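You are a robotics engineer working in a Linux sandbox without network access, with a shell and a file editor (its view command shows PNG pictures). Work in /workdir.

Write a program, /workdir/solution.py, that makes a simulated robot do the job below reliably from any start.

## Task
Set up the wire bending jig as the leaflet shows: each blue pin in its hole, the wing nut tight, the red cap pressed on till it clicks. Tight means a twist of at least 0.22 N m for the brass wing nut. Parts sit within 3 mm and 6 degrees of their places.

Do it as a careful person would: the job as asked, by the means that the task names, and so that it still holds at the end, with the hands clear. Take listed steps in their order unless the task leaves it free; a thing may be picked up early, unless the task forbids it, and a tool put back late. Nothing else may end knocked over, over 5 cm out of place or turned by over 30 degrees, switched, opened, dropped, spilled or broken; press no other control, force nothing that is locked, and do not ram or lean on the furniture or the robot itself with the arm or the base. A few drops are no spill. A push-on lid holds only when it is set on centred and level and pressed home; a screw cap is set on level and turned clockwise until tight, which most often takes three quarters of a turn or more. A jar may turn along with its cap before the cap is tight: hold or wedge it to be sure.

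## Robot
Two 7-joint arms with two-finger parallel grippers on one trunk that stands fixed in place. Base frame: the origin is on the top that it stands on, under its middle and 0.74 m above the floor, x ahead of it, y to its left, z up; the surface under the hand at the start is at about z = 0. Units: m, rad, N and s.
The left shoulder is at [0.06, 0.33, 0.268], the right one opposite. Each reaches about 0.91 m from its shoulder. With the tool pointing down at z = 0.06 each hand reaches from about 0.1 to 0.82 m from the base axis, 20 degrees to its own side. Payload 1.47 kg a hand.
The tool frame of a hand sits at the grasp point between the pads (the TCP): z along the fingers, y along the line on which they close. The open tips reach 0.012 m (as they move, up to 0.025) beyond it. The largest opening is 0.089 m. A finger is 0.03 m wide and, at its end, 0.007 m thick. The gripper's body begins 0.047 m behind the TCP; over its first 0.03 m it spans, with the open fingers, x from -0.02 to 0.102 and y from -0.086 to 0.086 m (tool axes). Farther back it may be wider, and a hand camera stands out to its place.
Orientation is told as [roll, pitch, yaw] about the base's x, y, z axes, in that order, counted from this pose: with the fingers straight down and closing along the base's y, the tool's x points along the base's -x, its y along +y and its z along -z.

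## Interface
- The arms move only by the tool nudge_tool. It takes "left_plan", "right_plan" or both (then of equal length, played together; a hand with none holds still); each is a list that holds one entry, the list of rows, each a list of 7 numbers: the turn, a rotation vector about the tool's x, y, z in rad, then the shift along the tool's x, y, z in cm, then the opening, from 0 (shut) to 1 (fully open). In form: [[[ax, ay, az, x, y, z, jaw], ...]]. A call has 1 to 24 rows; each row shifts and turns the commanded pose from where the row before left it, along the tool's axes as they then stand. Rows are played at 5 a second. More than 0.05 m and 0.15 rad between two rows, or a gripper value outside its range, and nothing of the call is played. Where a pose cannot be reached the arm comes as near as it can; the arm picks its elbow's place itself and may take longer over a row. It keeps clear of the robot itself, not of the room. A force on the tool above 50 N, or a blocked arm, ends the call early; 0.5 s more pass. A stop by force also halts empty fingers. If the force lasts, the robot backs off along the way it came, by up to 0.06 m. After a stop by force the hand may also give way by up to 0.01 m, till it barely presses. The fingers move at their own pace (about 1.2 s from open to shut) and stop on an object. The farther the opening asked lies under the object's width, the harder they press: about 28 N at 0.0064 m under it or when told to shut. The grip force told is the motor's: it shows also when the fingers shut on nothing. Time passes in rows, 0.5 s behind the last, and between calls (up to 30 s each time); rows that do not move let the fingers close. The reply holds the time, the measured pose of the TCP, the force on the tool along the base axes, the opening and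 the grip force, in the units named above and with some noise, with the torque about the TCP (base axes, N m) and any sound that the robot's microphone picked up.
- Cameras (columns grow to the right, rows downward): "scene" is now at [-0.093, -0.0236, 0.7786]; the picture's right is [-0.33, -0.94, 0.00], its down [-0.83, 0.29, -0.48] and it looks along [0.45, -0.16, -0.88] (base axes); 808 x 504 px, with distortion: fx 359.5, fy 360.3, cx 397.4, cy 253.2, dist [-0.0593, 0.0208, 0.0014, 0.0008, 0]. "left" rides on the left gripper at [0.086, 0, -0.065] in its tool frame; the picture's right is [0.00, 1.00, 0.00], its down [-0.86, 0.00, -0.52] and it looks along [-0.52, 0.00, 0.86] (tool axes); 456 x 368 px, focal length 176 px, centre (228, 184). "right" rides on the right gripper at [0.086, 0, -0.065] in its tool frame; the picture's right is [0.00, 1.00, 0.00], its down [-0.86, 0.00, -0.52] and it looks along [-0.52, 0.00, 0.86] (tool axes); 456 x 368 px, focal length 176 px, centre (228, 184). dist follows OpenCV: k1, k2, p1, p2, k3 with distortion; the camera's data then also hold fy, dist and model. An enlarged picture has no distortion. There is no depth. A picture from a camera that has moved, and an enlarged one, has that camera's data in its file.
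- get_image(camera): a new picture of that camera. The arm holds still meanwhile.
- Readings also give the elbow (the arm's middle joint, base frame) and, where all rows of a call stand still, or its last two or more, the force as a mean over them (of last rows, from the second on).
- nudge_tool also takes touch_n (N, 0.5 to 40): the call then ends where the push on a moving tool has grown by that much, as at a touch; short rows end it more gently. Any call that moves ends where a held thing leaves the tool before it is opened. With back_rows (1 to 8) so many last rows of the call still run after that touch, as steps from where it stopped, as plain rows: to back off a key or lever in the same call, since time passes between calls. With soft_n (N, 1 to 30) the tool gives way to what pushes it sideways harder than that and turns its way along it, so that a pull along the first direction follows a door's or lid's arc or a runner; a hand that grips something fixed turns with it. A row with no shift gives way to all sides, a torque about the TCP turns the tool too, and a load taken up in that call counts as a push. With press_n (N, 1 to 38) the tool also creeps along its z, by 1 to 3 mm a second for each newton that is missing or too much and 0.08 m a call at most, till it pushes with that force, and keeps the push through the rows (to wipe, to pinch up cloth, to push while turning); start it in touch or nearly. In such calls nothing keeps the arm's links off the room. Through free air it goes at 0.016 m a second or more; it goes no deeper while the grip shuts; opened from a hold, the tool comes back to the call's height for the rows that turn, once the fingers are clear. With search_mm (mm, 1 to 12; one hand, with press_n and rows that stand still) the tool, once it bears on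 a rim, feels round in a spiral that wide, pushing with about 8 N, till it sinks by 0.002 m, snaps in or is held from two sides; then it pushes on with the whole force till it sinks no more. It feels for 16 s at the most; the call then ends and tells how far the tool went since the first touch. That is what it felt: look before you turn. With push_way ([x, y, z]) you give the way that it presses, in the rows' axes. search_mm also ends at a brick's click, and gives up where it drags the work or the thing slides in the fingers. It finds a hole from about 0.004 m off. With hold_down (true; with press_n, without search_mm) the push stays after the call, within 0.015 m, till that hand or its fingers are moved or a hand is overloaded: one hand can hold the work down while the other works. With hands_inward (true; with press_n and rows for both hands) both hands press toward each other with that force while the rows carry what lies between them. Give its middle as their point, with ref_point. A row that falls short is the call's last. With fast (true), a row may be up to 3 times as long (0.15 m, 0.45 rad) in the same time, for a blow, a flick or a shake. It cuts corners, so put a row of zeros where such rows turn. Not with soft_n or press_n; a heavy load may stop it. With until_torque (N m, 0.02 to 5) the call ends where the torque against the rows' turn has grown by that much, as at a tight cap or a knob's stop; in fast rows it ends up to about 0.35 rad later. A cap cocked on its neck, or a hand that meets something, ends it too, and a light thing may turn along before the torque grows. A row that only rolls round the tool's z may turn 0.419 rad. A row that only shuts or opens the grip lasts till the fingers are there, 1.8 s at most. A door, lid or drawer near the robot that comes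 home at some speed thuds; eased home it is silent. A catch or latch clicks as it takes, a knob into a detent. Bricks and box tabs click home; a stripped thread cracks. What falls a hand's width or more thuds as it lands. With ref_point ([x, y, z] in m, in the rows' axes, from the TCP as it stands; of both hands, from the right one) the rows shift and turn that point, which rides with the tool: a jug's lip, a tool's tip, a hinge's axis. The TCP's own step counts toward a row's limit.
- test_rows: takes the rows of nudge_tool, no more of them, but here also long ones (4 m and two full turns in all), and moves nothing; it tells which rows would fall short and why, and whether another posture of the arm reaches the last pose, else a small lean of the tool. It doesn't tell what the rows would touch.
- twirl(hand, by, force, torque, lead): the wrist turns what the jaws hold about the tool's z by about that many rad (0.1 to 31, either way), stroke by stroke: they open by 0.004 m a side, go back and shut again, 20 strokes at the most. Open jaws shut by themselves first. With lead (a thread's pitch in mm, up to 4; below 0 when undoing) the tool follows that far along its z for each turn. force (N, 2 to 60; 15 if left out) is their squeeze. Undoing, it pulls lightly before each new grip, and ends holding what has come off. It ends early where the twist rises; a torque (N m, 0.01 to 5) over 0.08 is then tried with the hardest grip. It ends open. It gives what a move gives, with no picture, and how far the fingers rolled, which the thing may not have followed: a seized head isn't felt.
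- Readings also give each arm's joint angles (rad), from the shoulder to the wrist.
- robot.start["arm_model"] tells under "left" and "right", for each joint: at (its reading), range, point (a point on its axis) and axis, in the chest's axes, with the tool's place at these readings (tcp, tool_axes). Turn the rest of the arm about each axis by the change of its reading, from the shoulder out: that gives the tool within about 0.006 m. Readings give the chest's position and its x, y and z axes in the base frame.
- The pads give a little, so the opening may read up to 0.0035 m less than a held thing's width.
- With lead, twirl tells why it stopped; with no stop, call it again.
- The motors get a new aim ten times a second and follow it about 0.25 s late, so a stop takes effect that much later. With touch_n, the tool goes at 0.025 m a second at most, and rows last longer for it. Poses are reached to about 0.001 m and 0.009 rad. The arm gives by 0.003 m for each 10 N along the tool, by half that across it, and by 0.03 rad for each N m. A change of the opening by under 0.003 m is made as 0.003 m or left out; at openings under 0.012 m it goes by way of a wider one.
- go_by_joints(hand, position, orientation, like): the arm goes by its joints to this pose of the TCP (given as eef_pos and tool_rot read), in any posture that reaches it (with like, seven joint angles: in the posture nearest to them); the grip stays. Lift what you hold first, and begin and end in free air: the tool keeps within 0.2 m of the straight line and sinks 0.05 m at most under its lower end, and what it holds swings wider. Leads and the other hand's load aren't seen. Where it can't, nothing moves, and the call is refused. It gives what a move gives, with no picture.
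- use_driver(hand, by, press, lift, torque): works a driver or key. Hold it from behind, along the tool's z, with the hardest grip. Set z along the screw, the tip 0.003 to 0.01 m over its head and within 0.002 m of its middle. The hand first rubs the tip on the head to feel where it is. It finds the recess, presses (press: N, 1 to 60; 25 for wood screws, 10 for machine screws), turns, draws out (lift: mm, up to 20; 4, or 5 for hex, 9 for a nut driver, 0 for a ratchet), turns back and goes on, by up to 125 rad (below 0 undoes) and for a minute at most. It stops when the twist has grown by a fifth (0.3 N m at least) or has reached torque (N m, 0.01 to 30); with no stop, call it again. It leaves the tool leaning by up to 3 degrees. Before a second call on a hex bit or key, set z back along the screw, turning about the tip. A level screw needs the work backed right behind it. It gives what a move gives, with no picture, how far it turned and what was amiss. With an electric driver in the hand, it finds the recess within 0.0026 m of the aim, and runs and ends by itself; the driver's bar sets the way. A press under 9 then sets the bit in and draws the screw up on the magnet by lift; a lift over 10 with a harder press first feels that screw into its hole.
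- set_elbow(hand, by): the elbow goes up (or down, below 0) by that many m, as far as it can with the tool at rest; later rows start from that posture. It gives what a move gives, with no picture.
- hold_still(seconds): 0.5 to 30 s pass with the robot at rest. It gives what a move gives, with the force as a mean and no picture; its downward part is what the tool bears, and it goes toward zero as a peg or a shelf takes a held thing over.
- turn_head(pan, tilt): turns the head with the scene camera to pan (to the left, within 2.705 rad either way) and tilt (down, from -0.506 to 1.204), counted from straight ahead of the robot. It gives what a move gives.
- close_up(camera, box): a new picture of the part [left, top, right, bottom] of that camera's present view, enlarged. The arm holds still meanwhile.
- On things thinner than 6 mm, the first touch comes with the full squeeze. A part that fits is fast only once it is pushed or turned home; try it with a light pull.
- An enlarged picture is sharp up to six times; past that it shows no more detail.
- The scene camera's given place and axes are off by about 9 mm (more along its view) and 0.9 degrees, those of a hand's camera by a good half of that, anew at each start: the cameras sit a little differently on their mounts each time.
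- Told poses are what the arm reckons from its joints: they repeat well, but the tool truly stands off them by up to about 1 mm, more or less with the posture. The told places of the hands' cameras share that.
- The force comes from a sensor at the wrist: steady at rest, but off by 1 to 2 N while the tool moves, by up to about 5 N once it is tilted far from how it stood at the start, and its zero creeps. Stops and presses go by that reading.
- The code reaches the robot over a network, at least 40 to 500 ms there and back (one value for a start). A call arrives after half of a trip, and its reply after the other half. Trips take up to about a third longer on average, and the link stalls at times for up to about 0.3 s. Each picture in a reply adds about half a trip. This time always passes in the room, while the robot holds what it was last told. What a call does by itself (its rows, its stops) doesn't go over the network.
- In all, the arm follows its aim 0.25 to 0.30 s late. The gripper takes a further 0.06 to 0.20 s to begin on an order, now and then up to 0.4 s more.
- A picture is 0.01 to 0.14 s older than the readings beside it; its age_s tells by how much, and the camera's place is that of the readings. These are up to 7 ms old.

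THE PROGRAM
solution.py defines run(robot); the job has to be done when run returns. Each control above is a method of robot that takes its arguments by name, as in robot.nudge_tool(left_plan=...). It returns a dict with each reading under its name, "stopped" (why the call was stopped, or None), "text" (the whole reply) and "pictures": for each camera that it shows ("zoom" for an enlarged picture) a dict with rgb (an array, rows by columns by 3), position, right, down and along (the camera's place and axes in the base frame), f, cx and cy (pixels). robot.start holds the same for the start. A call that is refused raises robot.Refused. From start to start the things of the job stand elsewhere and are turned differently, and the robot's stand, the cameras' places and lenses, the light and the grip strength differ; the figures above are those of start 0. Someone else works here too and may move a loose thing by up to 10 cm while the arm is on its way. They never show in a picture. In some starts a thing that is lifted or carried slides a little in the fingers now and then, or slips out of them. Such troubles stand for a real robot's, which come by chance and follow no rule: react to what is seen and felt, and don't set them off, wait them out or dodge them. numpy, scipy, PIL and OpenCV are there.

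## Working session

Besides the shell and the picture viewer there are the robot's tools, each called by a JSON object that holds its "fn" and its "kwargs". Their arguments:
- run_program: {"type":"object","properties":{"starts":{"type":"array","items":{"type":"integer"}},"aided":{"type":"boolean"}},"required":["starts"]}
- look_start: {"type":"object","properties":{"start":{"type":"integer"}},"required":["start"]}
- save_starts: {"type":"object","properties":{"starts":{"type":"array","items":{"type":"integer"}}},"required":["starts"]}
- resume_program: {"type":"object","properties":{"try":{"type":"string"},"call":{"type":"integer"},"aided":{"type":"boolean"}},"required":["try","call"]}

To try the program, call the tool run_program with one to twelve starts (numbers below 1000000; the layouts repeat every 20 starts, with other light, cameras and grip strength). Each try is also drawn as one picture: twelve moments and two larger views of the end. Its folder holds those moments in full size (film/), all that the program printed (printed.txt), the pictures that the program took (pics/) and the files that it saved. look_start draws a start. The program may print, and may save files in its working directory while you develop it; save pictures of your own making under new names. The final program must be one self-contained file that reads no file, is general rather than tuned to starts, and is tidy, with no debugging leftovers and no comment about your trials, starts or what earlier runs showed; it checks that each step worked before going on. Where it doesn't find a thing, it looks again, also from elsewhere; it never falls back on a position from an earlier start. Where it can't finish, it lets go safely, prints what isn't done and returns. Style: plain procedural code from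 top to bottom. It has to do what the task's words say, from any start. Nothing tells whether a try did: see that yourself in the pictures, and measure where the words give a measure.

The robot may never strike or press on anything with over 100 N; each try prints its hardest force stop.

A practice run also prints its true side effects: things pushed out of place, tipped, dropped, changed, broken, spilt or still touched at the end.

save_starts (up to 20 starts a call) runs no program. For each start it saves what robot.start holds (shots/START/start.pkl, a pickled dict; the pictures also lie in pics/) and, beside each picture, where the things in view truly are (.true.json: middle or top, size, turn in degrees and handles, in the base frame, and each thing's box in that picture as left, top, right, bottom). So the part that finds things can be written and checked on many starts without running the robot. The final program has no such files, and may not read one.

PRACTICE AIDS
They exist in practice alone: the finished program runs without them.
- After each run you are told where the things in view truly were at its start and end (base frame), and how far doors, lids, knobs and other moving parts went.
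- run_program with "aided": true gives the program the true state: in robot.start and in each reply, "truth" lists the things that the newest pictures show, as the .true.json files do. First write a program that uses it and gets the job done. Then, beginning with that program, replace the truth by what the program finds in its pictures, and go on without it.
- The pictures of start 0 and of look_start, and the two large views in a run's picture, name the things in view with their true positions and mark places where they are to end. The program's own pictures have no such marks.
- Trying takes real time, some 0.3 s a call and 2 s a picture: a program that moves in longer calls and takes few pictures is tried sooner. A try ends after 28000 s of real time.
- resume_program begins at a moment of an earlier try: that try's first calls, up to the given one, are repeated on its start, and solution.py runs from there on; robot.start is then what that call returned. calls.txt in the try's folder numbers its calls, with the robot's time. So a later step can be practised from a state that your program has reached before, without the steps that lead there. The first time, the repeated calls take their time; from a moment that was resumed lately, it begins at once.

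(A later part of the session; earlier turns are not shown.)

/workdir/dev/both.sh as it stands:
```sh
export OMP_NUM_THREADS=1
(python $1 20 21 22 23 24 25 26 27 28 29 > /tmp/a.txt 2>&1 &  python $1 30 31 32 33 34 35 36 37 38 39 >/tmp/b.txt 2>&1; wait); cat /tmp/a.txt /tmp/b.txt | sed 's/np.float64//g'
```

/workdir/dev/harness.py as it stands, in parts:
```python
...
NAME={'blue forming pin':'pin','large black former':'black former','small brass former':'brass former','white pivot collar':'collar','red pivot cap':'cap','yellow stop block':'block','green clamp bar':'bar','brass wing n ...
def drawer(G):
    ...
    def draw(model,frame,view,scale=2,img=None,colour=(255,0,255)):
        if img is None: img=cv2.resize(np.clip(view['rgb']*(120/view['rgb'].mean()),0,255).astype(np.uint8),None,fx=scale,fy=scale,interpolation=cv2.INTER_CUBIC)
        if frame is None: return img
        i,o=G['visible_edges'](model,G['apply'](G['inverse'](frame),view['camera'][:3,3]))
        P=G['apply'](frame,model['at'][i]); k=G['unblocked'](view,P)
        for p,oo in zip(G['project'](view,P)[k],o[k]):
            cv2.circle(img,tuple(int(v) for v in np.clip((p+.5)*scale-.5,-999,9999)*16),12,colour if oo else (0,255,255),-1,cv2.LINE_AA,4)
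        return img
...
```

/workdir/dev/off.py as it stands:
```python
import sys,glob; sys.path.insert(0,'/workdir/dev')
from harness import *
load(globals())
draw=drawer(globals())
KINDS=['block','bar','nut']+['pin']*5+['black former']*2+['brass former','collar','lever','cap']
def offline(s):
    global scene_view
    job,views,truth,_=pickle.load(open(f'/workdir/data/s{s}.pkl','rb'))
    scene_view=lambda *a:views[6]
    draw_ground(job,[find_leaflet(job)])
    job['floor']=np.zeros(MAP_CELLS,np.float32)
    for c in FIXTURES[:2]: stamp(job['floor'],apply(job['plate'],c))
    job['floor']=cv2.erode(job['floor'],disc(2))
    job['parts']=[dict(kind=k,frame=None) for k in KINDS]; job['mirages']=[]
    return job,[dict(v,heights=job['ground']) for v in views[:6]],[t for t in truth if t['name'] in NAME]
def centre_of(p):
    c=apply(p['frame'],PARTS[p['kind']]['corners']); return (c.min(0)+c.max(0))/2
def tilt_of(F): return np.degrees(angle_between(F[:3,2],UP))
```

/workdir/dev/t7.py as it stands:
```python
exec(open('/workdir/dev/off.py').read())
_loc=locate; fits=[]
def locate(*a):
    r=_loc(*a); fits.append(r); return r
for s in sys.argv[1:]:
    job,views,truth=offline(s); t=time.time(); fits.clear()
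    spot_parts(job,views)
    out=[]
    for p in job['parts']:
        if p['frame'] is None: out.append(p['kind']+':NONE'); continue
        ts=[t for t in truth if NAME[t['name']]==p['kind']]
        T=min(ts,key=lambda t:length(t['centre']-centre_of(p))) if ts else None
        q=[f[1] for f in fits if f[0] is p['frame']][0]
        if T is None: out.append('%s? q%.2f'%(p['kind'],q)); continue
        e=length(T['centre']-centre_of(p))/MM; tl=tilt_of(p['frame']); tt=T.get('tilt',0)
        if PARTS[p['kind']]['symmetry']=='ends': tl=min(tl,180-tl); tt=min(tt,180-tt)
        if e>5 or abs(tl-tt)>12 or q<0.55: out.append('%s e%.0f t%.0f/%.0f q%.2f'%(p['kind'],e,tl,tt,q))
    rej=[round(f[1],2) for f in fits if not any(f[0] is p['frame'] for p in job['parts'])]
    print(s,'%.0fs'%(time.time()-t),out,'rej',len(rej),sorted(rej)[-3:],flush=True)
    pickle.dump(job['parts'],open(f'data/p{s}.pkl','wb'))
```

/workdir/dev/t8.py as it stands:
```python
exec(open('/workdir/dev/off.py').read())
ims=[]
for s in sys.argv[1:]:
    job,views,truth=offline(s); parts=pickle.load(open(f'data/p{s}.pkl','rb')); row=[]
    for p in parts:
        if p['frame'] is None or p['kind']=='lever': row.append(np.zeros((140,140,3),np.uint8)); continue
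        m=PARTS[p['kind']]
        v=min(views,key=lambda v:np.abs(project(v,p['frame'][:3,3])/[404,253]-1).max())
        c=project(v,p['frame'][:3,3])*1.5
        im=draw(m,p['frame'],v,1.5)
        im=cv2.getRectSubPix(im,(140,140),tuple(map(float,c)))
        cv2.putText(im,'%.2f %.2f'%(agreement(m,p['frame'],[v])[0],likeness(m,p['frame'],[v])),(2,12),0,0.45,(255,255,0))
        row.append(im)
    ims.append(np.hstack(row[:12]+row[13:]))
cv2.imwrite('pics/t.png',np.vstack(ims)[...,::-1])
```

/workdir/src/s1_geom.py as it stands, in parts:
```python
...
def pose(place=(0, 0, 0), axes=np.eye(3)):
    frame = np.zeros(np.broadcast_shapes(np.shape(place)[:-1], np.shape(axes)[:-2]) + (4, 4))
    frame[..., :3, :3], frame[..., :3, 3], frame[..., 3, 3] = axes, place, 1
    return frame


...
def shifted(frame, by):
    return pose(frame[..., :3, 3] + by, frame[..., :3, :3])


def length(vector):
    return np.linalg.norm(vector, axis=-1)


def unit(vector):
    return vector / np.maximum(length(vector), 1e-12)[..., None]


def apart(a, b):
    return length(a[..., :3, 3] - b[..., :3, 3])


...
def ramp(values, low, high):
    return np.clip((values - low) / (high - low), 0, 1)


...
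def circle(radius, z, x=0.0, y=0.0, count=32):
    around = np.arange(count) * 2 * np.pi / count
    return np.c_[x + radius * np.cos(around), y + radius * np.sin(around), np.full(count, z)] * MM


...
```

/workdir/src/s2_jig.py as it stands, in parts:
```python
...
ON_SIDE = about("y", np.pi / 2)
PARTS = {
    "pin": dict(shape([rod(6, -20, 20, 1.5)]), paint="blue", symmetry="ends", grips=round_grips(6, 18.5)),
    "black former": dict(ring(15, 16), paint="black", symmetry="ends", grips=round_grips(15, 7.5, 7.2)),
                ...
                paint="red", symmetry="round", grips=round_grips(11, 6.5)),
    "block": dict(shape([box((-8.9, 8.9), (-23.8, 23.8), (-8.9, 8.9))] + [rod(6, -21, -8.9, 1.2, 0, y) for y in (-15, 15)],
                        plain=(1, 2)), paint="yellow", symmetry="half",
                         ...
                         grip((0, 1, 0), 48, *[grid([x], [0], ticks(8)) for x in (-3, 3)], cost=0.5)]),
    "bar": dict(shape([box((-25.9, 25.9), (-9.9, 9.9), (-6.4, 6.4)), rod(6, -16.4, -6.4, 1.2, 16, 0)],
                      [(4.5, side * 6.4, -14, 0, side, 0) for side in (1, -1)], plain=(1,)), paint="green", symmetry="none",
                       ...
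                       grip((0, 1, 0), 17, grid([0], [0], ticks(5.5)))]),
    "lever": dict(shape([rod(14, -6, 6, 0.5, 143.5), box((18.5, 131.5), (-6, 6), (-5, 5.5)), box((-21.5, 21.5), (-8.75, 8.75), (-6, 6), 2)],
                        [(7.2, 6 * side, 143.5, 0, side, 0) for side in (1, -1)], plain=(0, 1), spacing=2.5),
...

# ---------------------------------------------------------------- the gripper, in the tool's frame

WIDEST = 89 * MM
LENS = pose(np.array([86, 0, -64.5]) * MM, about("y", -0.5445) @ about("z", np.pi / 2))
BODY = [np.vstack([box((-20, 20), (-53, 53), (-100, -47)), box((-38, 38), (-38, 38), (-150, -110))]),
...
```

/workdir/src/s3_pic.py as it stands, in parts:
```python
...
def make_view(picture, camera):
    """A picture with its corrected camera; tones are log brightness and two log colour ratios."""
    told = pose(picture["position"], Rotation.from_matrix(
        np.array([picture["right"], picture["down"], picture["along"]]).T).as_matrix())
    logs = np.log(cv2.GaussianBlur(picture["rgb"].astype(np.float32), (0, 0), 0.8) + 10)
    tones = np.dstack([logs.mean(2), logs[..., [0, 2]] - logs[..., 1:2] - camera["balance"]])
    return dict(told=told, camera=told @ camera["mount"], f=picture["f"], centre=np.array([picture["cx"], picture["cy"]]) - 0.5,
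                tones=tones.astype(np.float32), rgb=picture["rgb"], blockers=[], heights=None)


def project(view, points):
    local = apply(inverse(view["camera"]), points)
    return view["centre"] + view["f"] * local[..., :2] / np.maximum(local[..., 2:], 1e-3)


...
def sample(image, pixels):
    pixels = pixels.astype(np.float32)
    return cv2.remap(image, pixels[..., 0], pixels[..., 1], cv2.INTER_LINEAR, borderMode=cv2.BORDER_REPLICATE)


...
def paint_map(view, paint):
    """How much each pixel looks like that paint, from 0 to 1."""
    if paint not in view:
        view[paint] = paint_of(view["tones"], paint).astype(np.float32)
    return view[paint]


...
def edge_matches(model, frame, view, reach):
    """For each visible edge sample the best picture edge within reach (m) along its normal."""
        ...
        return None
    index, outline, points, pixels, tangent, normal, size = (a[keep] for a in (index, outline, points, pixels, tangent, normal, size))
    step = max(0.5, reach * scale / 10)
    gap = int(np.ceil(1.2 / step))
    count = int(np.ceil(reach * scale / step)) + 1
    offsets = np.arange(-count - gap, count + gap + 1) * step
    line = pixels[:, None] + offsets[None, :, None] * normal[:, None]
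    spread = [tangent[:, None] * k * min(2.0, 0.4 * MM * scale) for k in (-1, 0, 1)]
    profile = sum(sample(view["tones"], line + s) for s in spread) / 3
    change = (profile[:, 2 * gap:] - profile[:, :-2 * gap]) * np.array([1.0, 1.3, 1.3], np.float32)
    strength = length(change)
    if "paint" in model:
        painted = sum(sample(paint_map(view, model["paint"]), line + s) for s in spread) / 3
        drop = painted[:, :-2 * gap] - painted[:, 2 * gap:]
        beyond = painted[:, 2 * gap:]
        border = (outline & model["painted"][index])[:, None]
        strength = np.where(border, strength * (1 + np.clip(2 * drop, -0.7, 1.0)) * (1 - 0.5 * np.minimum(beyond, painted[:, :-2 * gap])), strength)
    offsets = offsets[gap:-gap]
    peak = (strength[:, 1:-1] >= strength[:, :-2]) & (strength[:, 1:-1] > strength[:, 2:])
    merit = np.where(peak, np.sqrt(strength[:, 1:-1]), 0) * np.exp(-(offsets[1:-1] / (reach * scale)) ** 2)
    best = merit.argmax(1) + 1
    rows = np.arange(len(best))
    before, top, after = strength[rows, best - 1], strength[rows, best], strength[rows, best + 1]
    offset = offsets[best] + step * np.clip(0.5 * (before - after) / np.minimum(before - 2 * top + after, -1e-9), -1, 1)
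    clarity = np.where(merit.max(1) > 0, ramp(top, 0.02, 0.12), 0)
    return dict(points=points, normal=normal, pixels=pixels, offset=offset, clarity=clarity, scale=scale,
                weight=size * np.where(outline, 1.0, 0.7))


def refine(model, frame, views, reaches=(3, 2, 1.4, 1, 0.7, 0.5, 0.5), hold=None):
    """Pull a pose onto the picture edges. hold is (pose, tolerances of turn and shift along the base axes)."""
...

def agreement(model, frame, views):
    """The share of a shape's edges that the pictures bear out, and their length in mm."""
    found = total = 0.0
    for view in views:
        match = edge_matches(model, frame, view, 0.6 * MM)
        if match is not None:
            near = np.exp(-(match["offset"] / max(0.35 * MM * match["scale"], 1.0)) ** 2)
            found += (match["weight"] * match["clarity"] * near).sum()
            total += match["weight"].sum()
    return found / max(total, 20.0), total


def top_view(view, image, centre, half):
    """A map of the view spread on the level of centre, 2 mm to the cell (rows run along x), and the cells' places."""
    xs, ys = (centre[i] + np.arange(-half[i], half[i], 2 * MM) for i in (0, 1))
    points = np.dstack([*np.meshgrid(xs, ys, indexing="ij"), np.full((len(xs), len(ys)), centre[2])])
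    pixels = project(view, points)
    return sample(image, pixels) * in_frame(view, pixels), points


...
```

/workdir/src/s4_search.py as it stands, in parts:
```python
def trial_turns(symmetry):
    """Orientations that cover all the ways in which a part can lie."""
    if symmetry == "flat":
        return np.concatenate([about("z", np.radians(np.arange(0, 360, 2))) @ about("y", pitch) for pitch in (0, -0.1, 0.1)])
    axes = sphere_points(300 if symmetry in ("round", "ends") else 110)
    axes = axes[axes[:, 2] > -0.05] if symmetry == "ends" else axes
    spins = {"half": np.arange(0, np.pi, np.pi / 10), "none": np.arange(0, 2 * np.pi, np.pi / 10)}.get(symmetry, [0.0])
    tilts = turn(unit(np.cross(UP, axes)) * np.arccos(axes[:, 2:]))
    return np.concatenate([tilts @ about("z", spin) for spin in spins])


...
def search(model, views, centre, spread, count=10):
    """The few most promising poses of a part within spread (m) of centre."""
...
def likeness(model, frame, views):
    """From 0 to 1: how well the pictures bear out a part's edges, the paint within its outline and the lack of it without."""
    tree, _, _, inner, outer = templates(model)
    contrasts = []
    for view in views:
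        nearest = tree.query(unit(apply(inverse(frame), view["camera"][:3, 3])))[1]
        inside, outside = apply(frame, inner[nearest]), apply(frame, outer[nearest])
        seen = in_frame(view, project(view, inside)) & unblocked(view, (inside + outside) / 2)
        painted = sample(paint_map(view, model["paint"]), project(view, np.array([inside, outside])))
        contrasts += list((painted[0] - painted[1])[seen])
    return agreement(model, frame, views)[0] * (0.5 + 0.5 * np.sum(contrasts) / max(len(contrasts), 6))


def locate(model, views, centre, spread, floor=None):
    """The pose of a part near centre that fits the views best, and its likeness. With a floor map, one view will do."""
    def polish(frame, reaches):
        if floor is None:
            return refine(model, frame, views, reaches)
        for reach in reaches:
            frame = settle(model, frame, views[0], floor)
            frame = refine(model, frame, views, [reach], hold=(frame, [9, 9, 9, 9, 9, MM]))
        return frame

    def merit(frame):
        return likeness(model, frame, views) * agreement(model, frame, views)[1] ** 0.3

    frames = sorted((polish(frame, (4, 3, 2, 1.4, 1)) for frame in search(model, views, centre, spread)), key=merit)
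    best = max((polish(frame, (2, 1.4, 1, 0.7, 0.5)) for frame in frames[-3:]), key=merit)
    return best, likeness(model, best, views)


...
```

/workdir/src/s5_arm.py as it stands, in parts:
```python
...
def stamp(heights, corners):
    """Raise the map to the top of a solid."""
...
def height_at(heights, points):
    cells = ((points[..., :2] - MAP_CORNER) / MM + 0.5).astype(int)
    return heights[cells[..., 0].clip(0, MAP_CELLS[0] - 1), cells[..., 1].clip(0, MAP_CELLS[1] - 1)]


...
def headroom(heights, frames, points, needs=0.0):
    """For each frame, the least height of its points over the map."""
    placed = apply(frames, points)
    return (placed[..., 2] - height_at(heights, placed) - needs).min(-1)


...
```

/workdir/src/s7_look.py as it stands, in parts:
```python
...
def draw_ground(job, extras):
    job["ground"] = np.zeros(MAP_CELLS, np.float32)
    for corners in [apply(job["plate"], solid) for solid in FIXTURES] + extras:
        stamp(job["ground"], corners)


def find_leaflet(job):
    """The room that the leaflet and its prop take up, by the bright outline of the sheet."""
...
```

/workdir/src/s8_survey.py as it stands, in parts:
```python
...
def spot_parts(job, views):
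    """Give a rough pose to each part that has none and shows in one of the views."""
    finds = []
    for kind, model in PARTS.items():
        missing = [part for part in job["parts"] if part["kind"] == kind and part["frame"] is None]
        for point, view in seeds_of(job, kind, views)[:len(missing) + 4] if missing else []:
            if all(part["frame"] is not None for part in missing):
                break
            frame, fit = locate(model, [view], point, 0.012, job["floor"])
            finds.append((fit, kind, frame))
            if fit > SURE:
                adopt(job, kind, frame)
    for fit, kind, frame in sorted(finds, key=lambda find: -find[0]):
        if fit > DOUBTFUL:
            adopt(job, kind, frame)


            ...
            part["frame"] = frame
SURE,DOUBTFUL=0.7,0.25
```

View /workdir/pics/t.png

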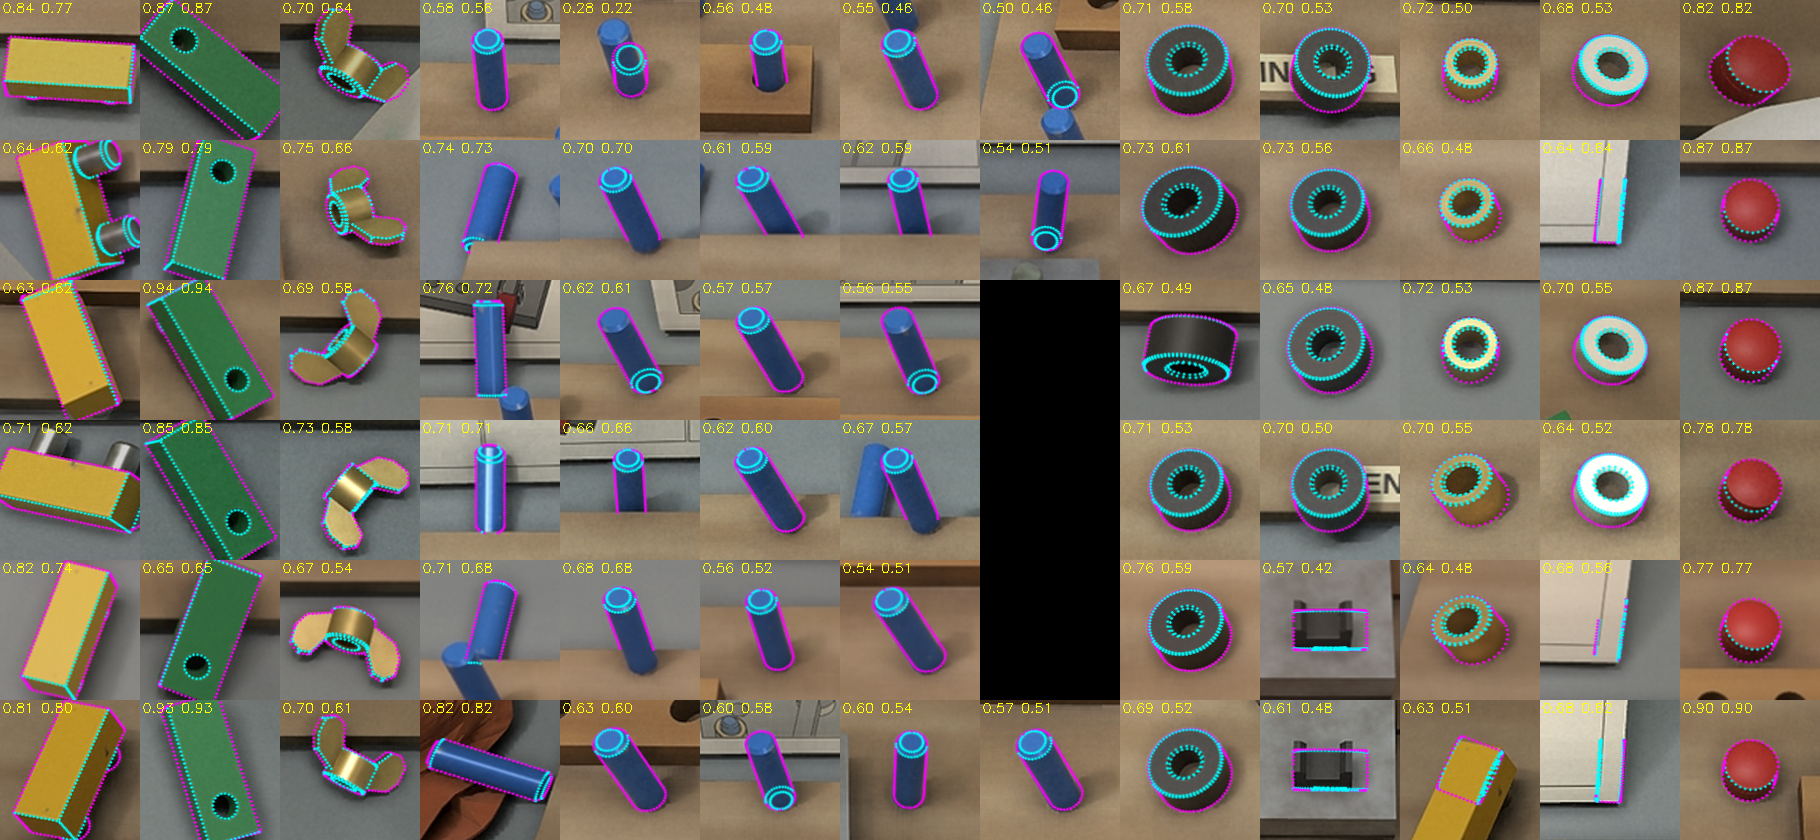

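```bash
cd /workdir && python - <<'EOF'
s=open('src/s3_pic.py').read()
s=s.replace('''scale=scale,
                weight=size * np.where(outline, 1.0, 0.7))''','''scale=scale,
                outline=outline, weight=size * np.where(outline, 1.0, 0.7))''')
old=s[s.index('def agreement'):s.index('def top_view')]
s=s.replace(old,'''def agreement(model, frame, views):
    """Lengths in mm: of a shape's outline that the pictures bear out, of the rest of it, and of inner edges borne out."""
    lengths = np.zeros(3)
    for view in views:
        match = edge_matches(model, frame, view, 0.6 * MM)
        if match is not None:
            near = match["clarity"] * np.exp(-(match["offset"] / max(0.35 * MM * match["scale"], 1.0)) ** 2)
            lengths += np.array([near * match["outline"], (1 - near) * match["outline"], near * ~match["outline"]]) @ match["weight"]
    return lengths


''')
open('src/s3_pic.py','w').write(s)
s=open('src/s4_search.py').read()
s=s.replace('''    return agreement(model, frame, views)[0] * (0.5 + 0.5 * np.sum(contrasts) / max(len(contrasts), 6))''','''    found, missed, _ = agreement(model, frame, views)
    return found / max(found + missed, 45.0) * (0.4 + 0.6 * ramp(np.sum(contrasts) / max(len(contrasts), 6), 0.0, 0.6))''')
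old=s[s.index('def locate'):]
s=s.replace(old,'''def landings(model, frame, view, floor):
    """The poses along the line of sight at which a part comes to lie on the floor map."""
    frames = shifted(frame, np.arange(-80, 60)[:, None] * MM * unit(frame[:3, 3] - view["camera"][:3, 3]))
    clear = headroom(floor, frames, model["corners"]) > -0.5 * MM
    return list(frames[:-1][clear[:-1] & ~clear[1:]]) or [frame]


def locate(model, views, centre, spread, floor=None):
    """The pose of a part near centre that fits the views best, and its likeness. With a floor map, one view will do."""
    def polish(frame, reaches):
        if floor is None:
            return refine(model, frame, views, reaches)
        for reach in reaches:
            frame = min(landings(model, frame, views[0], floor), key=lambda other: apart(other, frame))
            frame = refine(model, frame, views, [reach], hold=(frame, [9, 9, 9, 9, 9, MM]))
        return frame

    def merit(frame):
        upright = floor is not None and frame[2, 2] ** 2 > 0.99
        return agreement(model, frame, views) @ [1.0 + 0.05 * upright, -0.7, 0.7]

    frames = search(model, views, centre, spread)
    if floor is not None:
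        frames = [landing for frame in frames for landing in landings(model, frame, views[0], floor)]
    frames = sorted((polish(frame, (4, 3, 2, 1.4, 1)) for frame in frames), key=merit)
    best = max((polish(frame, (2, 1.4, 1, 0.7, 0.5)) for frame in frames[-3:]), key=merit)
    return best, likeness(model, best, views)
''')
s=s.replace('''    axes = axes[axes[:, 2] > -0.05] if''','''    axes = np.vstack([UP, axes])
    axes = axes[axes[:, 2] > -0.05] if''')
open('src/s4_search.py','w').write(s)
s=open('src/s8_survey.py').read()
s=s.replace('[:len(missing) + 4]','[:len(missing) + 8]').replace('''            finds.append((fit, kind, frame))
''','''            fit *= frame[2, 3] > height_at(job["ground"], frame[:3, 3])
            finds.append((fit, kind, frame))
''').replace('SURE,DOUBTFUL=0.7,0.25','SURE,DOUBTFUL=0.75,0.4')
open('src/s8_survey.py','w').write(s)
s=open('src/s2_jig.py').read()
a=s.index('    "block": dict'); b=s.index('    "bar": dict'); blk=s[a:b]; s=s[:a]+s[b:]
a=s.index('    "lever": dict'); b=s.index('}\n\n\n# ---------------------------------------------------------------- the gripper'); lev=s[a:b]; s=s[:a]+s[b:]
s=s.replace('PARTS = {\n','PARTS = {\n'+blk+lev)
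open('src/s2_jig.py','w').write(s)
s=open('dev/off.py').read()
s=s.replace("draw_ground(job,[find_leaflet(job)])","L=find_leaflet(job); draw_ground(job,[L])").replace("    job['floor']=cv2.erode","    stamp(job['floor'],L)\n    job['floor']=cv2.erode")
open('dev/off.py','w').write(s)
EOF
sed -i 's/if e>5 or abs(tl-tt)>12 or q<0.55/if e>8 or abs(tl-tt)>12 or q<0.7/' dev/t7.py; sh dev/both.sh dev/t7.py
```

```text
20 8s ['bar e9 t171/10 q0.91', 'pin e24 t77/0 q0.66', 'pin e1 t2/0 q0.59', 'pin e1 t1/0 q0.55', 'pin e1 t1/0 q0.54', 'pin e3 t4/0 q0.53', 'brass former e1 t1/0 q0.58', 'cap e3 t170/0 q0.83'] rej 9 [(0.52), (0.53), (0.58)]
21 12s ['nut e1 t92/90 q0.50', 'pin e18 t1/0 q0.75', 'pin e18 t1/0 q0.78', 'pin e12 t74/0 q0.68', 'pin e1 t1/0 q0.62', 'pin e1 t1/0 q0.60', 'brass former e0 t1/0 q0.53', 'cap e2 t170/0 q0.88'] rej 28 [(0.66), (0.66), (0.71)]
22 10s ['block e8 t155/0 q0.92', 'nut e1 t93/90 q0.62', 'pin e5 t17/0 q0.74', 'pin e25 t75/0 q0.70', 'pin e23 t81/0 q0.63', 'pin e1 t1/0 q0.62', 'pin e10 t67/0 q0.61', 'black former e1 t1/0 q0.63', 'brass former e1 t2/0 q0.66', 'cap e2 t170/0 q0.88'] rej 20 [(0.51), (0.57), (0.72)]
23 14s ['bar e8 t174/6 q0.91', 'pin e6 t74/90 q0.76', 'pin e22 t86/0 q0.76', 'pin e13 t67/0 q0.71', 'pin e6 t18/0 q0.69', 'pin e29 t36/0 q0.59', 'brass former e1 t2/0 q0.49', 'collar e185 t54/0 q0.67', 'cap e1 t176/0 q0.92'] rej 24 [(0.61), (0.62), (0.62)]
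24 7s ['block e10 t38/0 q0.81', 'pin e22 t87/0 q0.73', 'pin e19 t86/0 q0.67', 'pin:NONE', 'pin:NONE', 'black former e1 t89/90 q0.69', 'brass former e0 t1/0 q0.64', 'cap e1 t177/0 q0.89'] rej 15 [(0.42), (0.57), (0.85)]
25 7s ['pin e4 t16/0 q0.72', 'pin e23 t79/0 q0.66', 'pin e0 t1/0 q0.63', 'pin e1 t1/0 q0.62', 'pin e0 t2/0 q0.61', 'brass former e1 t3/0 q0.55'] rej 13 [(0.4), (0.57), (0.58)]
26 9s ['bar e9 t165/15 q0.97', 'pin e19 t0/0 q0.78', 'pin e1 t1/0 q0.65', 'pin e1 t1/0 q0.62', 'pin e1 t1/0 q0.62', 'pin e13 t79/0 q0.62', 'black former e2 t2/0 q0.60', 'brass former e1 t2/0 q0.65', 'cap e2 t173/0 q0.94'] rej 19 [(0.46), (0.49), (0.54)]
27 12s ['bar e8 t172/9 q0.92', 'pin e12 t71/0 q0.72', 'pin e0 t2/0 q0.59', 'pin e1 t1/0 q0.59', 'pin e1 t1/0 q0.56', 'brass former e1 t2/0 q0.62', 'collar e1 t2/0 q0.68', 'lever e6 t6/0 q0.65', 'cap e1 t170/0 q0.91'] rej 20 [(0.57), (0.59), (0.67)]
28 16s ['block e14 t3/90 q0.72', 'pin e3 t16/0 q0.76', 'pin e7 t89/64 q0.81', 'pin e21 t89/0 q0.71', 'pin e2 t1/0 q0.69', 'pin:NONE', 'black former e1 t2/0 q0.69', 'lever e5 t6/0 q0.63', 'cap e2 t170/0 q0.91'] rej 35 [(0.6), (0.65), (0.72)]
29 14s ['pin e5 t75/90 q0.76', 'pin e22 t84/0 q0.69', 'pin e22 t80/0 q0.66', 'pin e0 t1/0 q0.55', 'pin:NONE', 'black former e2 t2/0 q0.62', 'brass former e1 t2/0 q0.54', 'collar e1 t2/0 q0.68', 'cap e2 t169/0 q0.89'] rej 28 [(0.58), (0.6), (0.68)]
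30 11s ['block e7 t157/0 q0.75', 'pin e23 t82/0 q0.74', 'pin e21 t83/0 q0.73', 'pin e23 t80/0 q0.71', 'pin e1 t1/0 q0.56', 'brass former e188 t86/0 q0.63', 'collar e164 t80/0 q0.68', 'cap e1 t175/0 q0.91'] rej 19 [(0.6), (0.65), (0.74)]
31 10s ['block e5 t179/0 q0.85', 'bar e9 t165/15 q0.92', 'pin e23 t81/0 q0.72', 'pin e23 t79/0 q0.66', 'pin e0 t1/0 q0.66', 'pin e0 t1/0 q0.60', 'pin e1 t1/0 q0.60', 'brass former e1 t1/0 q0.48', 'cap e2 t171/0 q0.93'] rej 19 [(0.44), (0.58), (0.7)]
32 6s ['bar e10 t163/15 q0.81', 'nut e3 t85/81 q0.70', 'pin e1 t0/0 q0.70', 'pin e15 t81/0 q0.63', 'pin e1 t1/0 q0.63', 'pin e1 t1/0 q0.62', 'pin e1 t1/0 q0.60', 'brass former e1 t1/0 q0.63', 'cap e1 t178/0 q0.92'] rej 8 [(0.33), (0.44), (0.63)]
33 16s ['block e9 t90/0 q0.71', 'bar e4 t167/15 q0.76', 'nut e2 t92/90 q0.67', 'pin e2 t90/65 q0.85', 'pin e22 t85/0 q0.71', 'pin e1 t1/0 q0.63', 'pin e2 t1/0 q0.59', 'brass former e1 t2/0 q0.58', 'cap e1 t177/0 q0.88'] rej 29 [(0.45), (0.61), (0.7)]
34 8s ['bar e11 t165/15 q0.96', 'pin e23 t79/0 q0.71', 'pin e1 t1/0 q0.65', 'pin e1 t1/0 q0.63', 'pin e2 t1/0 q0.56', 'black former e692 t59/0 q0.43', 'brass former e1 t1/0 q0.52', 'cap e1 t176/0 q0.94'] rej 15 [(0.41), (0.42), (0.6)]
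35 8s ['nut e2 t91/90 q0.60', 'pin e19 t1/0 q0.77', 'pin e23 t81/0 q0.74', 'pin e13 t78/0 q0.65', 'pin e1 t1/0 q0.58', 'brass former e1 t1/0 q0.68', 'collar e1 t1/0 q0.69', 'cap e1 t169/0 q0.78'] rej 14 [(0.38), (0.61), (0.68)]
36 9s ['bar e6 t166/15 q0.96', 'pin e22 t83/0 q0.72', 'pin e21 t88/0 q0.71', 'pin e0 t1/0 q0.66', 'pin e11 t72/0 q0.64', 'pin e0 t1/0 q0.59', 'black former e1 t1/0 q0.65', 'brass former e1 t2/0 q0.69', 'cap e3 t171/0 q0.90'] rej 19 [(0.45), (0.63), (0.71)]
37 15s ['pin e0 t1/0 q0.59', 'pin e20 t90/0 q0.58', 'pin e0 t1/0 q0.58', 'black former e1 t45/45 q0.66', 'brass former e0 t2/0 q0.54', 'collar e213 t81/0 q0.67'] rej 33 [(0.59), (0.61), (0.65)]
38 9s ['block e1 t0/0 q0.65', 'nut e2 t88/90 q0.68', 'pin e23 t81/0 q0.69', 'pin e1 t2/0 q0.65', 'pin e1 t2/0 q0.65', 'pin e0 t1/0 q0.63', 'black former e0 t30/31 q0.58', 'brass former e215 t62/0 q0.58', 'cap e2 t170/0 q0.93'] rej 19 [(0.55), (0.58), (0.64)]
39 7s ['bar e11 t163/15 q0.92', 'pin e15 t75/0 q0.74', 'pin e21 t87/0 q0.68', 'pin e13 t73/0 q0.63', 'pin e1 t1/0 q0.56', 'pin e1 t2/0 q0.55', 'brass former e1 t2/0 q0.56', 'cap e2 t170/0 q0.92'] rej 5 [(0.27), (0.29), (0.64)]
```

```bash
cd /workdir && cat > dev/t9.py <<'EOF'
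exec(open('/workdir/dev/off.py').read())
ims=[]
for s,kind in (('25','pin'),('31','pin'),('25','brass former'),('22','black former')):
    job,views,truth=offline(s)
    T=[t for t in truth if NAME[t['name']]==kind][0]; m=PARTS[kind]
    F=pose(T['centre']); v=min(views,key=lambda v:np.abs(project(v,F[:3,3])/[404,253]-1).max())
    F=refine(m,F,[v],(2,1.4,1,.7,.5),hold=(F,[.001,.001,9,9,9,.0003]))
    mt=edge_matches(m,F,v,0.6*MM); o=mt['outline']
    print(kind,agreement(m,F,[v]),mt['scale']*MM,np.percentile(mt['offset'][o],[10,30,50,70,90]),np.percentile(mt['clarity'][o],[10,30,50,70,90]))
    c=project(v,F[:3,3]); im=cv2.resize(cv2.getRectSubPix(v['rgb'],(80,80),tuple(map(float,c))),None,fx=6,fy=6,interpolation=cv2.INTER_CUBIC)
    for p,n,off,cl in zip(mt['pixels'],mt['normal'],mt['offset'],mt['clarity']):
        q=(p-c+40)*6; cv2.circle(im,tuple(int(a) for a in q),1,(255,0,255),-1)
        if cl>0: cv2.circle(im,tuple(int(a) for a in q+n*off*6),1,(255,255,0),-1)
    ims.append(im)
cv2.imwrite('pics/t.png',np.hstack(ims)[...,::-1])
EOF
python dev/t9.py
```

```text
pin [43.323 41.221 19.455] 1.6806254899086972 [-1.611 -1.215 -0.914 -0.55  -0.116] [1. 1. 1. 1. 1.]
pin [50.742 31.824 18.754] 1.7039105622654114 [-1.164 -0.903 -0.723 -0.443 -0.174] [1. 1. 1. 1. 1.]
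brass former [46.159 33.612 89.341] 1.663376683897835 [-1.5   -1.19  -0.824 -0.611 -0.317] [0. 1. 1. 1. 1.]
black former [ 87.609  16.64  100.042] 1.541681420245843 [-0.447 -0.036  0.091  0.28   0.812] [1. 1. 1. 1. 1.]
```

View /workdir/pics/t.png

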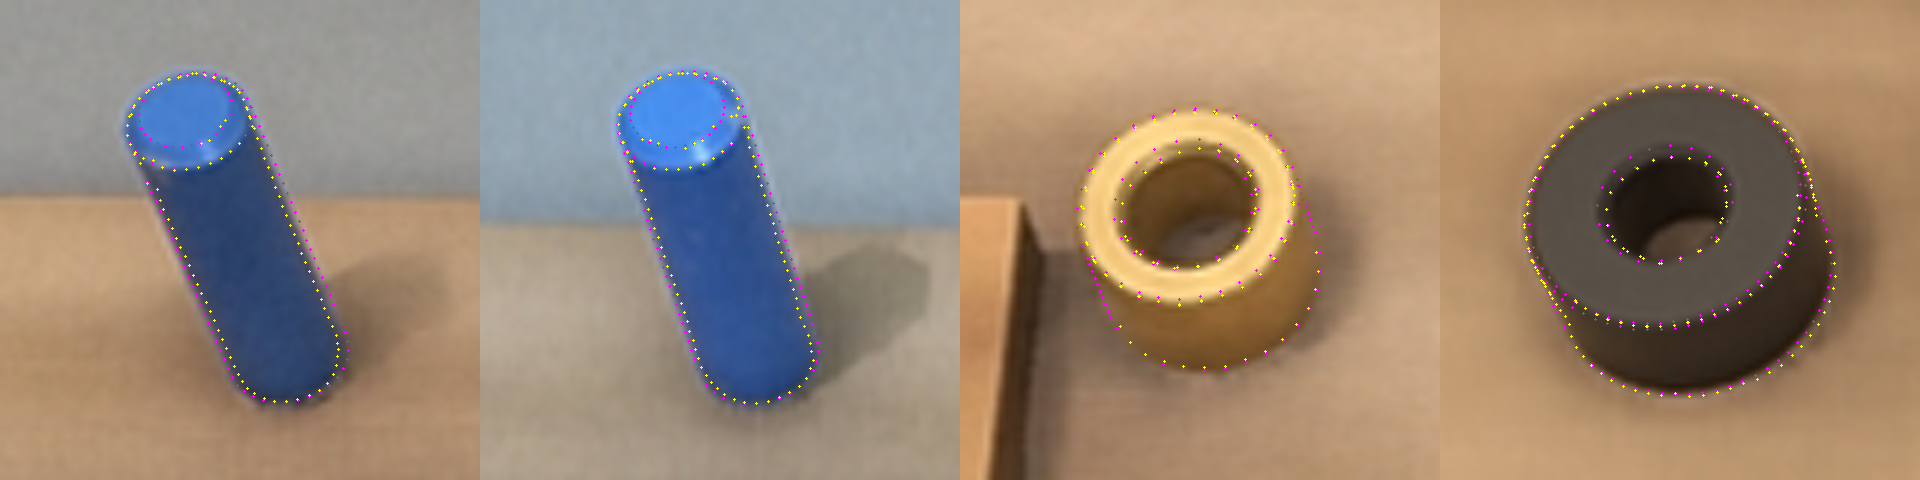

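```bash
cd /workdir && python - <<'EOF'
s=open('src/s3_pic.py').read()
s=s.replace('''    logs = np.log(cv2.GaussianBlur(picture["rgb"].astype(np.float32), (0, 0), 0.8) + 10)
''','''    colours = cv2.GaussianBlur(picture["rgb"].astype(np.float32), (0, 0), 0.8) + 10
    logs = np.log(colours)
''').replace('rgb=picture["rgb"], blockers','colours=colours, blockers')
old=s[s.index('    profile = sum(sample'):s.index('    return dict(points=points, normal')]
s=s.replace(old,'''    profile = sum(sample(view["colours"], line + s) for s in spread) @ np.array([[0.33, 1.3, 0], [0.33, -1.3, -1.3], [0.33, 0, 1.3]])
    change = length(profile[:, 2 * gap:] - profile[:, :-2 * gap])
    strength = change / profile[:, gap:-gap, 0]
    if "paint" in model:
        painted = sum(sample(paint_map(view, model["paint"]), line + s) for s in spread) / 3
        within, beyond = painted[:, :-2 * gap], painted[:, 2 * gap:]
        favour = (1 + np.clip(2 * (within - beyond), -0.7, 1.0)) * (1 - 0.5 * np.minimum(within, beyond))
        strength *= np.where((outline & model["painted"][index])[:, None], favour, 1)
    offsets = offsets[gap:-gap]
    peak = (change[:, 1:-1] >= change[:, :-2]) & (change[:, 1:-1] > change[:, 2:])
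    merit = np.where(peak, np.sqrt(strength[:, 1:-1]), 0) * np.exp(-(offsets[1:-1] / (reach * scale)) ** 2)
    rows, best = np.arange(len(merit)), merit.argmax(1) + 1
    before, top, after = change[rows, best - 1], change[rows, best], change[rows, best + 1]
    offset = offsets[best] + step * np.clip(0.5 * (before - after) / np.minimum(before - 2 * top + after, -1e-9), -1, 1)
    clarity = np.where(merit.max(1) > 0, ramp(strength[rows, best], 0.02, 0.12), 0)
''')
open('src/s3_pic.py','w').write(s)
s=open('src/s4_search.py').read()
s=s.replace('[1.0 + 0.05 * upright, -0.7, 0.7]','[1.0 + 0.05 * upright, -1.0, 0.2]')
open('src/s4_search.py','w').write(s)
s=open('dev/harness.py').read()
s=s.replace("view['rgb']*(120/view['rgb'].mean())","(view['colours']-10)*(130/view['colours'].mean())")
open('dev/harness.py','w').write(s)
EOF
python dev/recal.py >/dev/null; sed -i "s/v\['rgb'\]/v['colours']/" dev/t9.py; python dev/t9.py;  sh dev/both.sh dev/t7.py
```

```text
pin [73.908 10.593 17.082] 1.68078705825681 [-0.53  -0.439 -0.378 -0.19   0.016] [1. 1. 1. 1. 1.]
pin [71.046 11.479 18.373] 1.7040099282900703 [-0.545 -0.469 -0.372 -0.261 -0.04 ] [1. 1. 1. 1. 1.]
brass former [61.964 17.789 87.438] 1.6637318741629905 [-1.5   -0.833 -0.469 -0.142  0.002] [0. 1. 1. 1. 1.]
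black former [100.868   3.381  99.464] 1.541556840453634 [-0.298 -0.069 -0.012  0.077  0.235] [1. 1. 1. 1. 1.]
20 8s ['pin e23 t79/0 q0.91', 'pin e10 t59/0 q0.89', 'pin e12 t71/0 q0.79', 'pin e11 t70/0 q0.90', 'brass former e1 t1/0 q0.59'] rej 13 [(0.45), (0.5), (0.56)]
21 8s ['nut e1 t91/90 q0.48', 'pin e24 t76/0 q0.92', 'pin e25 t73/0 q0.90', 'pin e25 t74/0 q0.89', 'pin e24 t76/0 q0.92', 'pin e25 t75/0 q0.92', 'brass former e0 t0/0 q0.47'] rej 17 [(0.59), (0.6), (0.66)]
22 6s ['bar e9 t90/90 q0.83', 'nut e1 t91/90 q0.64', 'pin e23 t77/0 q0.90', 'pin e20 t89/0 q0.90', 'pin e22 t82/0 q0.87'] rej 8 [(0.37), (0.42), (0.55)]
23 8s ['bar e7 t174/6 q0.97', 'pin e20 t89/0 q0.89', 'pin e23 t77/0 q0.90', 'pin e18 t74/0 q0.84', 'pin e5 t75/90 q0.73', 'brass former e1 t1/0 q0.61', 'collar e185 t81/0 q0.66'] rej 15 [(0.6), (0.61), (0.61)]
24 7s ['block e9 t169/0 q0.86', 'pin e20 t88/0 q0.88', 'pin e21 t85/0 q0.92', 'pin:NONE', 'brass former e1 t1/0 q0.61', 'cap e1 t179/0 q0.87'] rej 12 [(0.5), (0.56), (0.85)]
25 7s ['pin e13 t68/0 q0.82', 'pin e22 t80/0 q0.92', 'pin e21 t85/0 q0.91', 'brass former e1 t1/0 q0.62'] rej 13 [(0.43), (0.58), (0.59)]
26 10s ['bar e10 t166/15 q0.98', 'nut e1 t90/90 q0.70', 'pin e20 t88/0 q0.91', 'pin e13 t78/0 q0.91', 'black former e1 t2/0 q0.55', 'cap e2 t179/0 q0.89'] rej 27 [(0.49), (0.61), (0.64)]
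27 13s ['nut e3 t90/90 q0.67', 'brass former e2 t1/0 q0.67', 'collar e196 t80/0 q0.68'] rej 22 [(0.55), (0.6), (0.67)]
28 14s ['nut e3 t92/90 q0.63', 'pin e19 t88/0 q0.88', 'pin e8 t15/64 q0.78', 'pin:NONE', 'black former e1 t2/0 q0.69'] rej 30 [(0.54), (0.55), (0.61)]
29 8s ['block e2 t36/0 q0.76', 'bar e8 t32/36 q0.81', 'nut e2 t91/90 q0.69', 'pin e19 t88/0 q0.80', 'pin e22 t82/0 q0.89', 'pin e16 t82/0 q0.85', 'pin e21 t86/0 q0.89', 'pin:NONE', 'black former e1 t2/0 q0.69', 'brass former e1 t1/0 q0.68', 'collar e208 t80/0 q0.67'] rej 21 [(0.59), (0.59), (0.65)]
30 11s ['block e7 t158/0 q0.76', 'pin e22 t84/0 q0.93', 'pin e22 t81/0 q0.93', 'pin e22 t83/0 q0.93', 'brass former e0 t1/0 q0.58', 'collar e164 t80/0 q0.67', 'cap e1 t179/0 q0.89'] rej 18 [(0.62), (0.62), (0.72)]
31 9s ['nut e3 t91/90 q0.66', 'pin e23 t82/0 q0.92', 'pin e23 t80/0 q0.90', 'pin e22 t85/0 q0.93', 'brass former e1 t1/0 q0.57', 'cap e0 t179/0 q0.87'] rej 19 [(0.45), (0.66), (0.66)]
32 7s ['bar e9 t164/15 q0.77', 'pin e21 t83/0 q0.90', 'pin e19 t87/0 q0.90', 'pin e16 t86/0 q0.95', 'brass former e1 t1/0 q0.66', 'collar e1 t1/0 q0.69', 'cap e2 t179/0 q0.86'] rej 11 [(0.58), (0.61), (0.68)]
33 7s ['nut e2 t92/90 q0.64', 'pin e21 t86/0 q0.93', 'pin e19 t89/0 q0.92', 'pin e14 t80/0 q0.85', 'brass former e1 t1/0 q0.66'] rej 9 [(0.28), (0.35), (0.51)]
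34 8s ['bar e10 t165/15 q0.99', 'pin e23 t80/0 q0.89', 'black former e692 t59/0 q0.44', 'brass former e1 t1/0 q0.56'] rej 15 [(0.38), (0.39), (0.6)]
35 8s ['bar e14 t35/15 q0.84', 'nut e3 t90/90 q0.54', 'pin e22 t81/0 q0.89', 'pin e14 t79/0 q0.88', 'brass former e1 t1/0 q0.62', 'collar e425 t81/0 q0.68'] rej 14 [(0.42), (0.6), (0.66)]
36 10s ['pin e20 t89/0 q0.90', 'pin e22 t84/0 q0.95', 'pin e11 t72/0 q0.87', 'black former e1 t1/0 q0.70', 'collar e1 t0/0 q0.70'] rej 23 [(0.54), (0.61), (0.61)]
37 10s ['nut e0 t90/90 q0.70', 'pin e10 t68/0 q0.87', 'brass former e0 t1/0 q0.66', 'collar e213 t81/0 q0.68'] rej 30 [(0.56), (0.59), (0.63)]
38 8s ['bar e9 t166/15 q0.99', 'pin e18 t87/0 q0.92', 'pin e18 t86/0 q0.90', 'pin e21 t83/0 q0.90', 'pin e21 t86/0 q0.88', 'black former e0 t30/31 q0.59', 'brass former e1 t1/0 q0.65', 'cap e1 t179/0 q0.86'] rej 16 [(0.53), (0.57), (0.72)]
39 6s ['bar e10 t164/15 q0.89', 'pin e16 t79/0 q0.89', 'pin e20 t89/0 q0.88', 'pin e15 t86/0 q0.88', 'brass former e1 t1/0 q0.68', 'cap e1 t177/0 q0.86'] rej 5 [(0.25), (0.3), (0.62)][ WARN:0@2.110] global loadsave.cpp:1063 imwrite_ Unsupported depth image for selected encoder is fallbacked to CV_8U.
```

```bash
cd /workdir && python - <<'EOF'
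s=open('src/s3_pic.py').read()
old=s[s.index('        match = edge_matches(model, frame, view, 0.6 * MM)'):s.index('    return lengths')]
s=s.replace(old,'''        blur = max(0.35 * MM, 1.3 * length(frame[:3, 3] - view["camera"][:3, 3]) / view["f"])
        match = edge_matches(model, frame, view, 1.5 * blur)
        if match is not None and match["outline"].any():
            near, outline = match["clarity"] * np.exp(-(match["offset"] / match["scale"] / blur) ** 2), match["outline"]
            inner = cKDTree(match["pixels"][outline]).query(match["pixels"])[0] / match["scale"] > MM + blur
            lengths += np.array([near * outline, (1 - near) * outline, near * inner]) @ match["weight"]
''')
open('src/s3_pic.py','w').write(s)
s=open('src/s4_search.py').read()
s=s.replace('[1.0 + 0.05 * upright, -1.0, 0.2]','[1.0 + 0.05 * upright, -1.0, 1.0]').replace('frame[2, 2] ** 2 > 0.99','frame[2, 2] > 0.995')
open('src/s4_search.py','w').write(s)
EOF
sh dev/both.sh dev/t7.py
```

```text
20 7s ['bar e8 t170/10 q0.96', 'pin e10 t59/0 q0.93', 'brass former e1 t1/0 q0.64', 'cap e3 t172/0 q0.91'] rej 7 [(0.38), (0.44), (0.53)]
21 7s ['nut e1 t91/90 q0.54', 'brass former e0 t0/0 q0.54', 'cap e2 t172/0 q0.92'] rej 12 [(0.42), (0.46), (0.6)]
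22 6s ['bar e9 t90/90 q0.86', 'nut e1 t91/90 q0.70', 'pin e23 t77/0 q0.94', 'cap e2 t172/0 q0.91'] rej 6 [(0.33), (0.37), (0.7)]
23 7s ['bar e7 t174/6 q0.98', 'pin e5 t75/90 q0.85', 'pin e23 t77/0 q0.94', 'pin e5 t17/0 q0.87', 'brass former e1 t1/0 q0.66', 'collar e185 t81/0 q0.72', 'cap e1 t178/0 q0.86'] rej 15 [(0.64), (0.66), (0.66)]
24 6s ['block e9 t169/0 q0.91', 'pin:NONE', 'brass former e1 t1/0 q0.65', 'cap e1 t179/0 q0.90'] rej 5 [(0.21), (0.63), (0.89)]
25 6s ['pin e3 t15/0 q0.87', 'brass former e1 t1/0 q0.65'] rej 10 [(0.35), (0.37), (0.46)]
26 7s ['bar e6 t165/15 q0.99', 'black former e1 t1/0 q0.59', 'cap e2 t179/0 q0.92'] rej 10 [(0.33), (0.49), (0.52)]
27 9s ['bar e7 t171/9 q0.99', 'brass former e1 t0/0 q0.66', 'collar e196 t80/0 q0.74', 'cap e1 t179/0 q0.88'] rej 15 [(0.57), (0.66), (0.72)]
28 8s ['bar e9 t165/15 q0.98', 'pin e8 t15/64 q0.87', 'pin:NONE', 'cap e2 t173/0 q0.90'] rej 15 [(0.34), (0.41), (0.47)]
29 10s ['block e4 t12/0 q0.75', 'bar e8 t32/36 q0.87', 'pin e21 t86/0 q0.94', 'pin:NONE', 'collar e208 t80/0 q0.74', 'cap e1 t178/0 q0.86'] rej 24 [(0.65), (0.69), (0.69)]
30 8s ['block e7 t160/0 q0.76', 'brass former e1 t1/0 q0.62', 'collar e164 t80/0 q0.74', 'cap e1 t179/0 q0.91'] rej 13 [(0.62), (0.68), (0.69)]
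31 8s ['nut e3 t90/90 q0.70', 'pin e23 t80/0 q0.94', 'brass former e1 t1/0 q0.61', 'cap e0 t179/0 q0.91'] rej 19 [(0.38), (0.69), (0.73)]
32 7s ['bar e9 t164/15 q0.83', 'collar e243 t80/0 q0.74', 'cap e2 t179/0 q0.88'] rej 11 [(0.64), (0.68), (0.73)]
33 8s ['bar e9 t166/15 q0.77', 'nut e8 t142/90 q0.75', 'cap e1 t179/0 q0.88'] rej 17 [(0.59), (0.66), (0.73)]
34 8s ['bar e10 t165/15 q0.99', 'black former e363 t58/0 q0.42', 'brass former e1 t1/0 q0.60', 'cap e0 t179/0 q0.89'] rej 15 [(0.41), (0.45), (0.54)]
35 8s ['nut e3 t90/90 q0.60', 'collar e425 t55/0 q0.74', 'cap e1 t171/0 q0.86'] rej 14 [(0.41), (0.65), (0.73)]
36 8s ['cap e2 t176/0 q0.91'] rej 11 [(0.33), (0.44), (0.66)]
37 9s ['brass former e0 t2/0 q0.68', 'collar e213 t81/0 q0.74'] rej 23 [(0.6), (0.65), (0.68)]
38 8s ['bar e9 t166/15 q0.99', 'black former e0 t30/31 q0.65'] rej 11 [(0.34), (0.45), (0.49)]
39 6s ['bar e10 t164/15 q0.94', 'cap e1 t177/0 q0.91'] rej 5 [(0.28), (0.38), (0.64)]
```

```bash
cd /workdir && sed -i 's/agreement(m,p\[.frame.\],\[v\])\[0\]/agreement(m,p["frame"],[v])[2]/' dev/t8.py && python dev/t8.py 23 27 30 34
```

```text
(no output)
```

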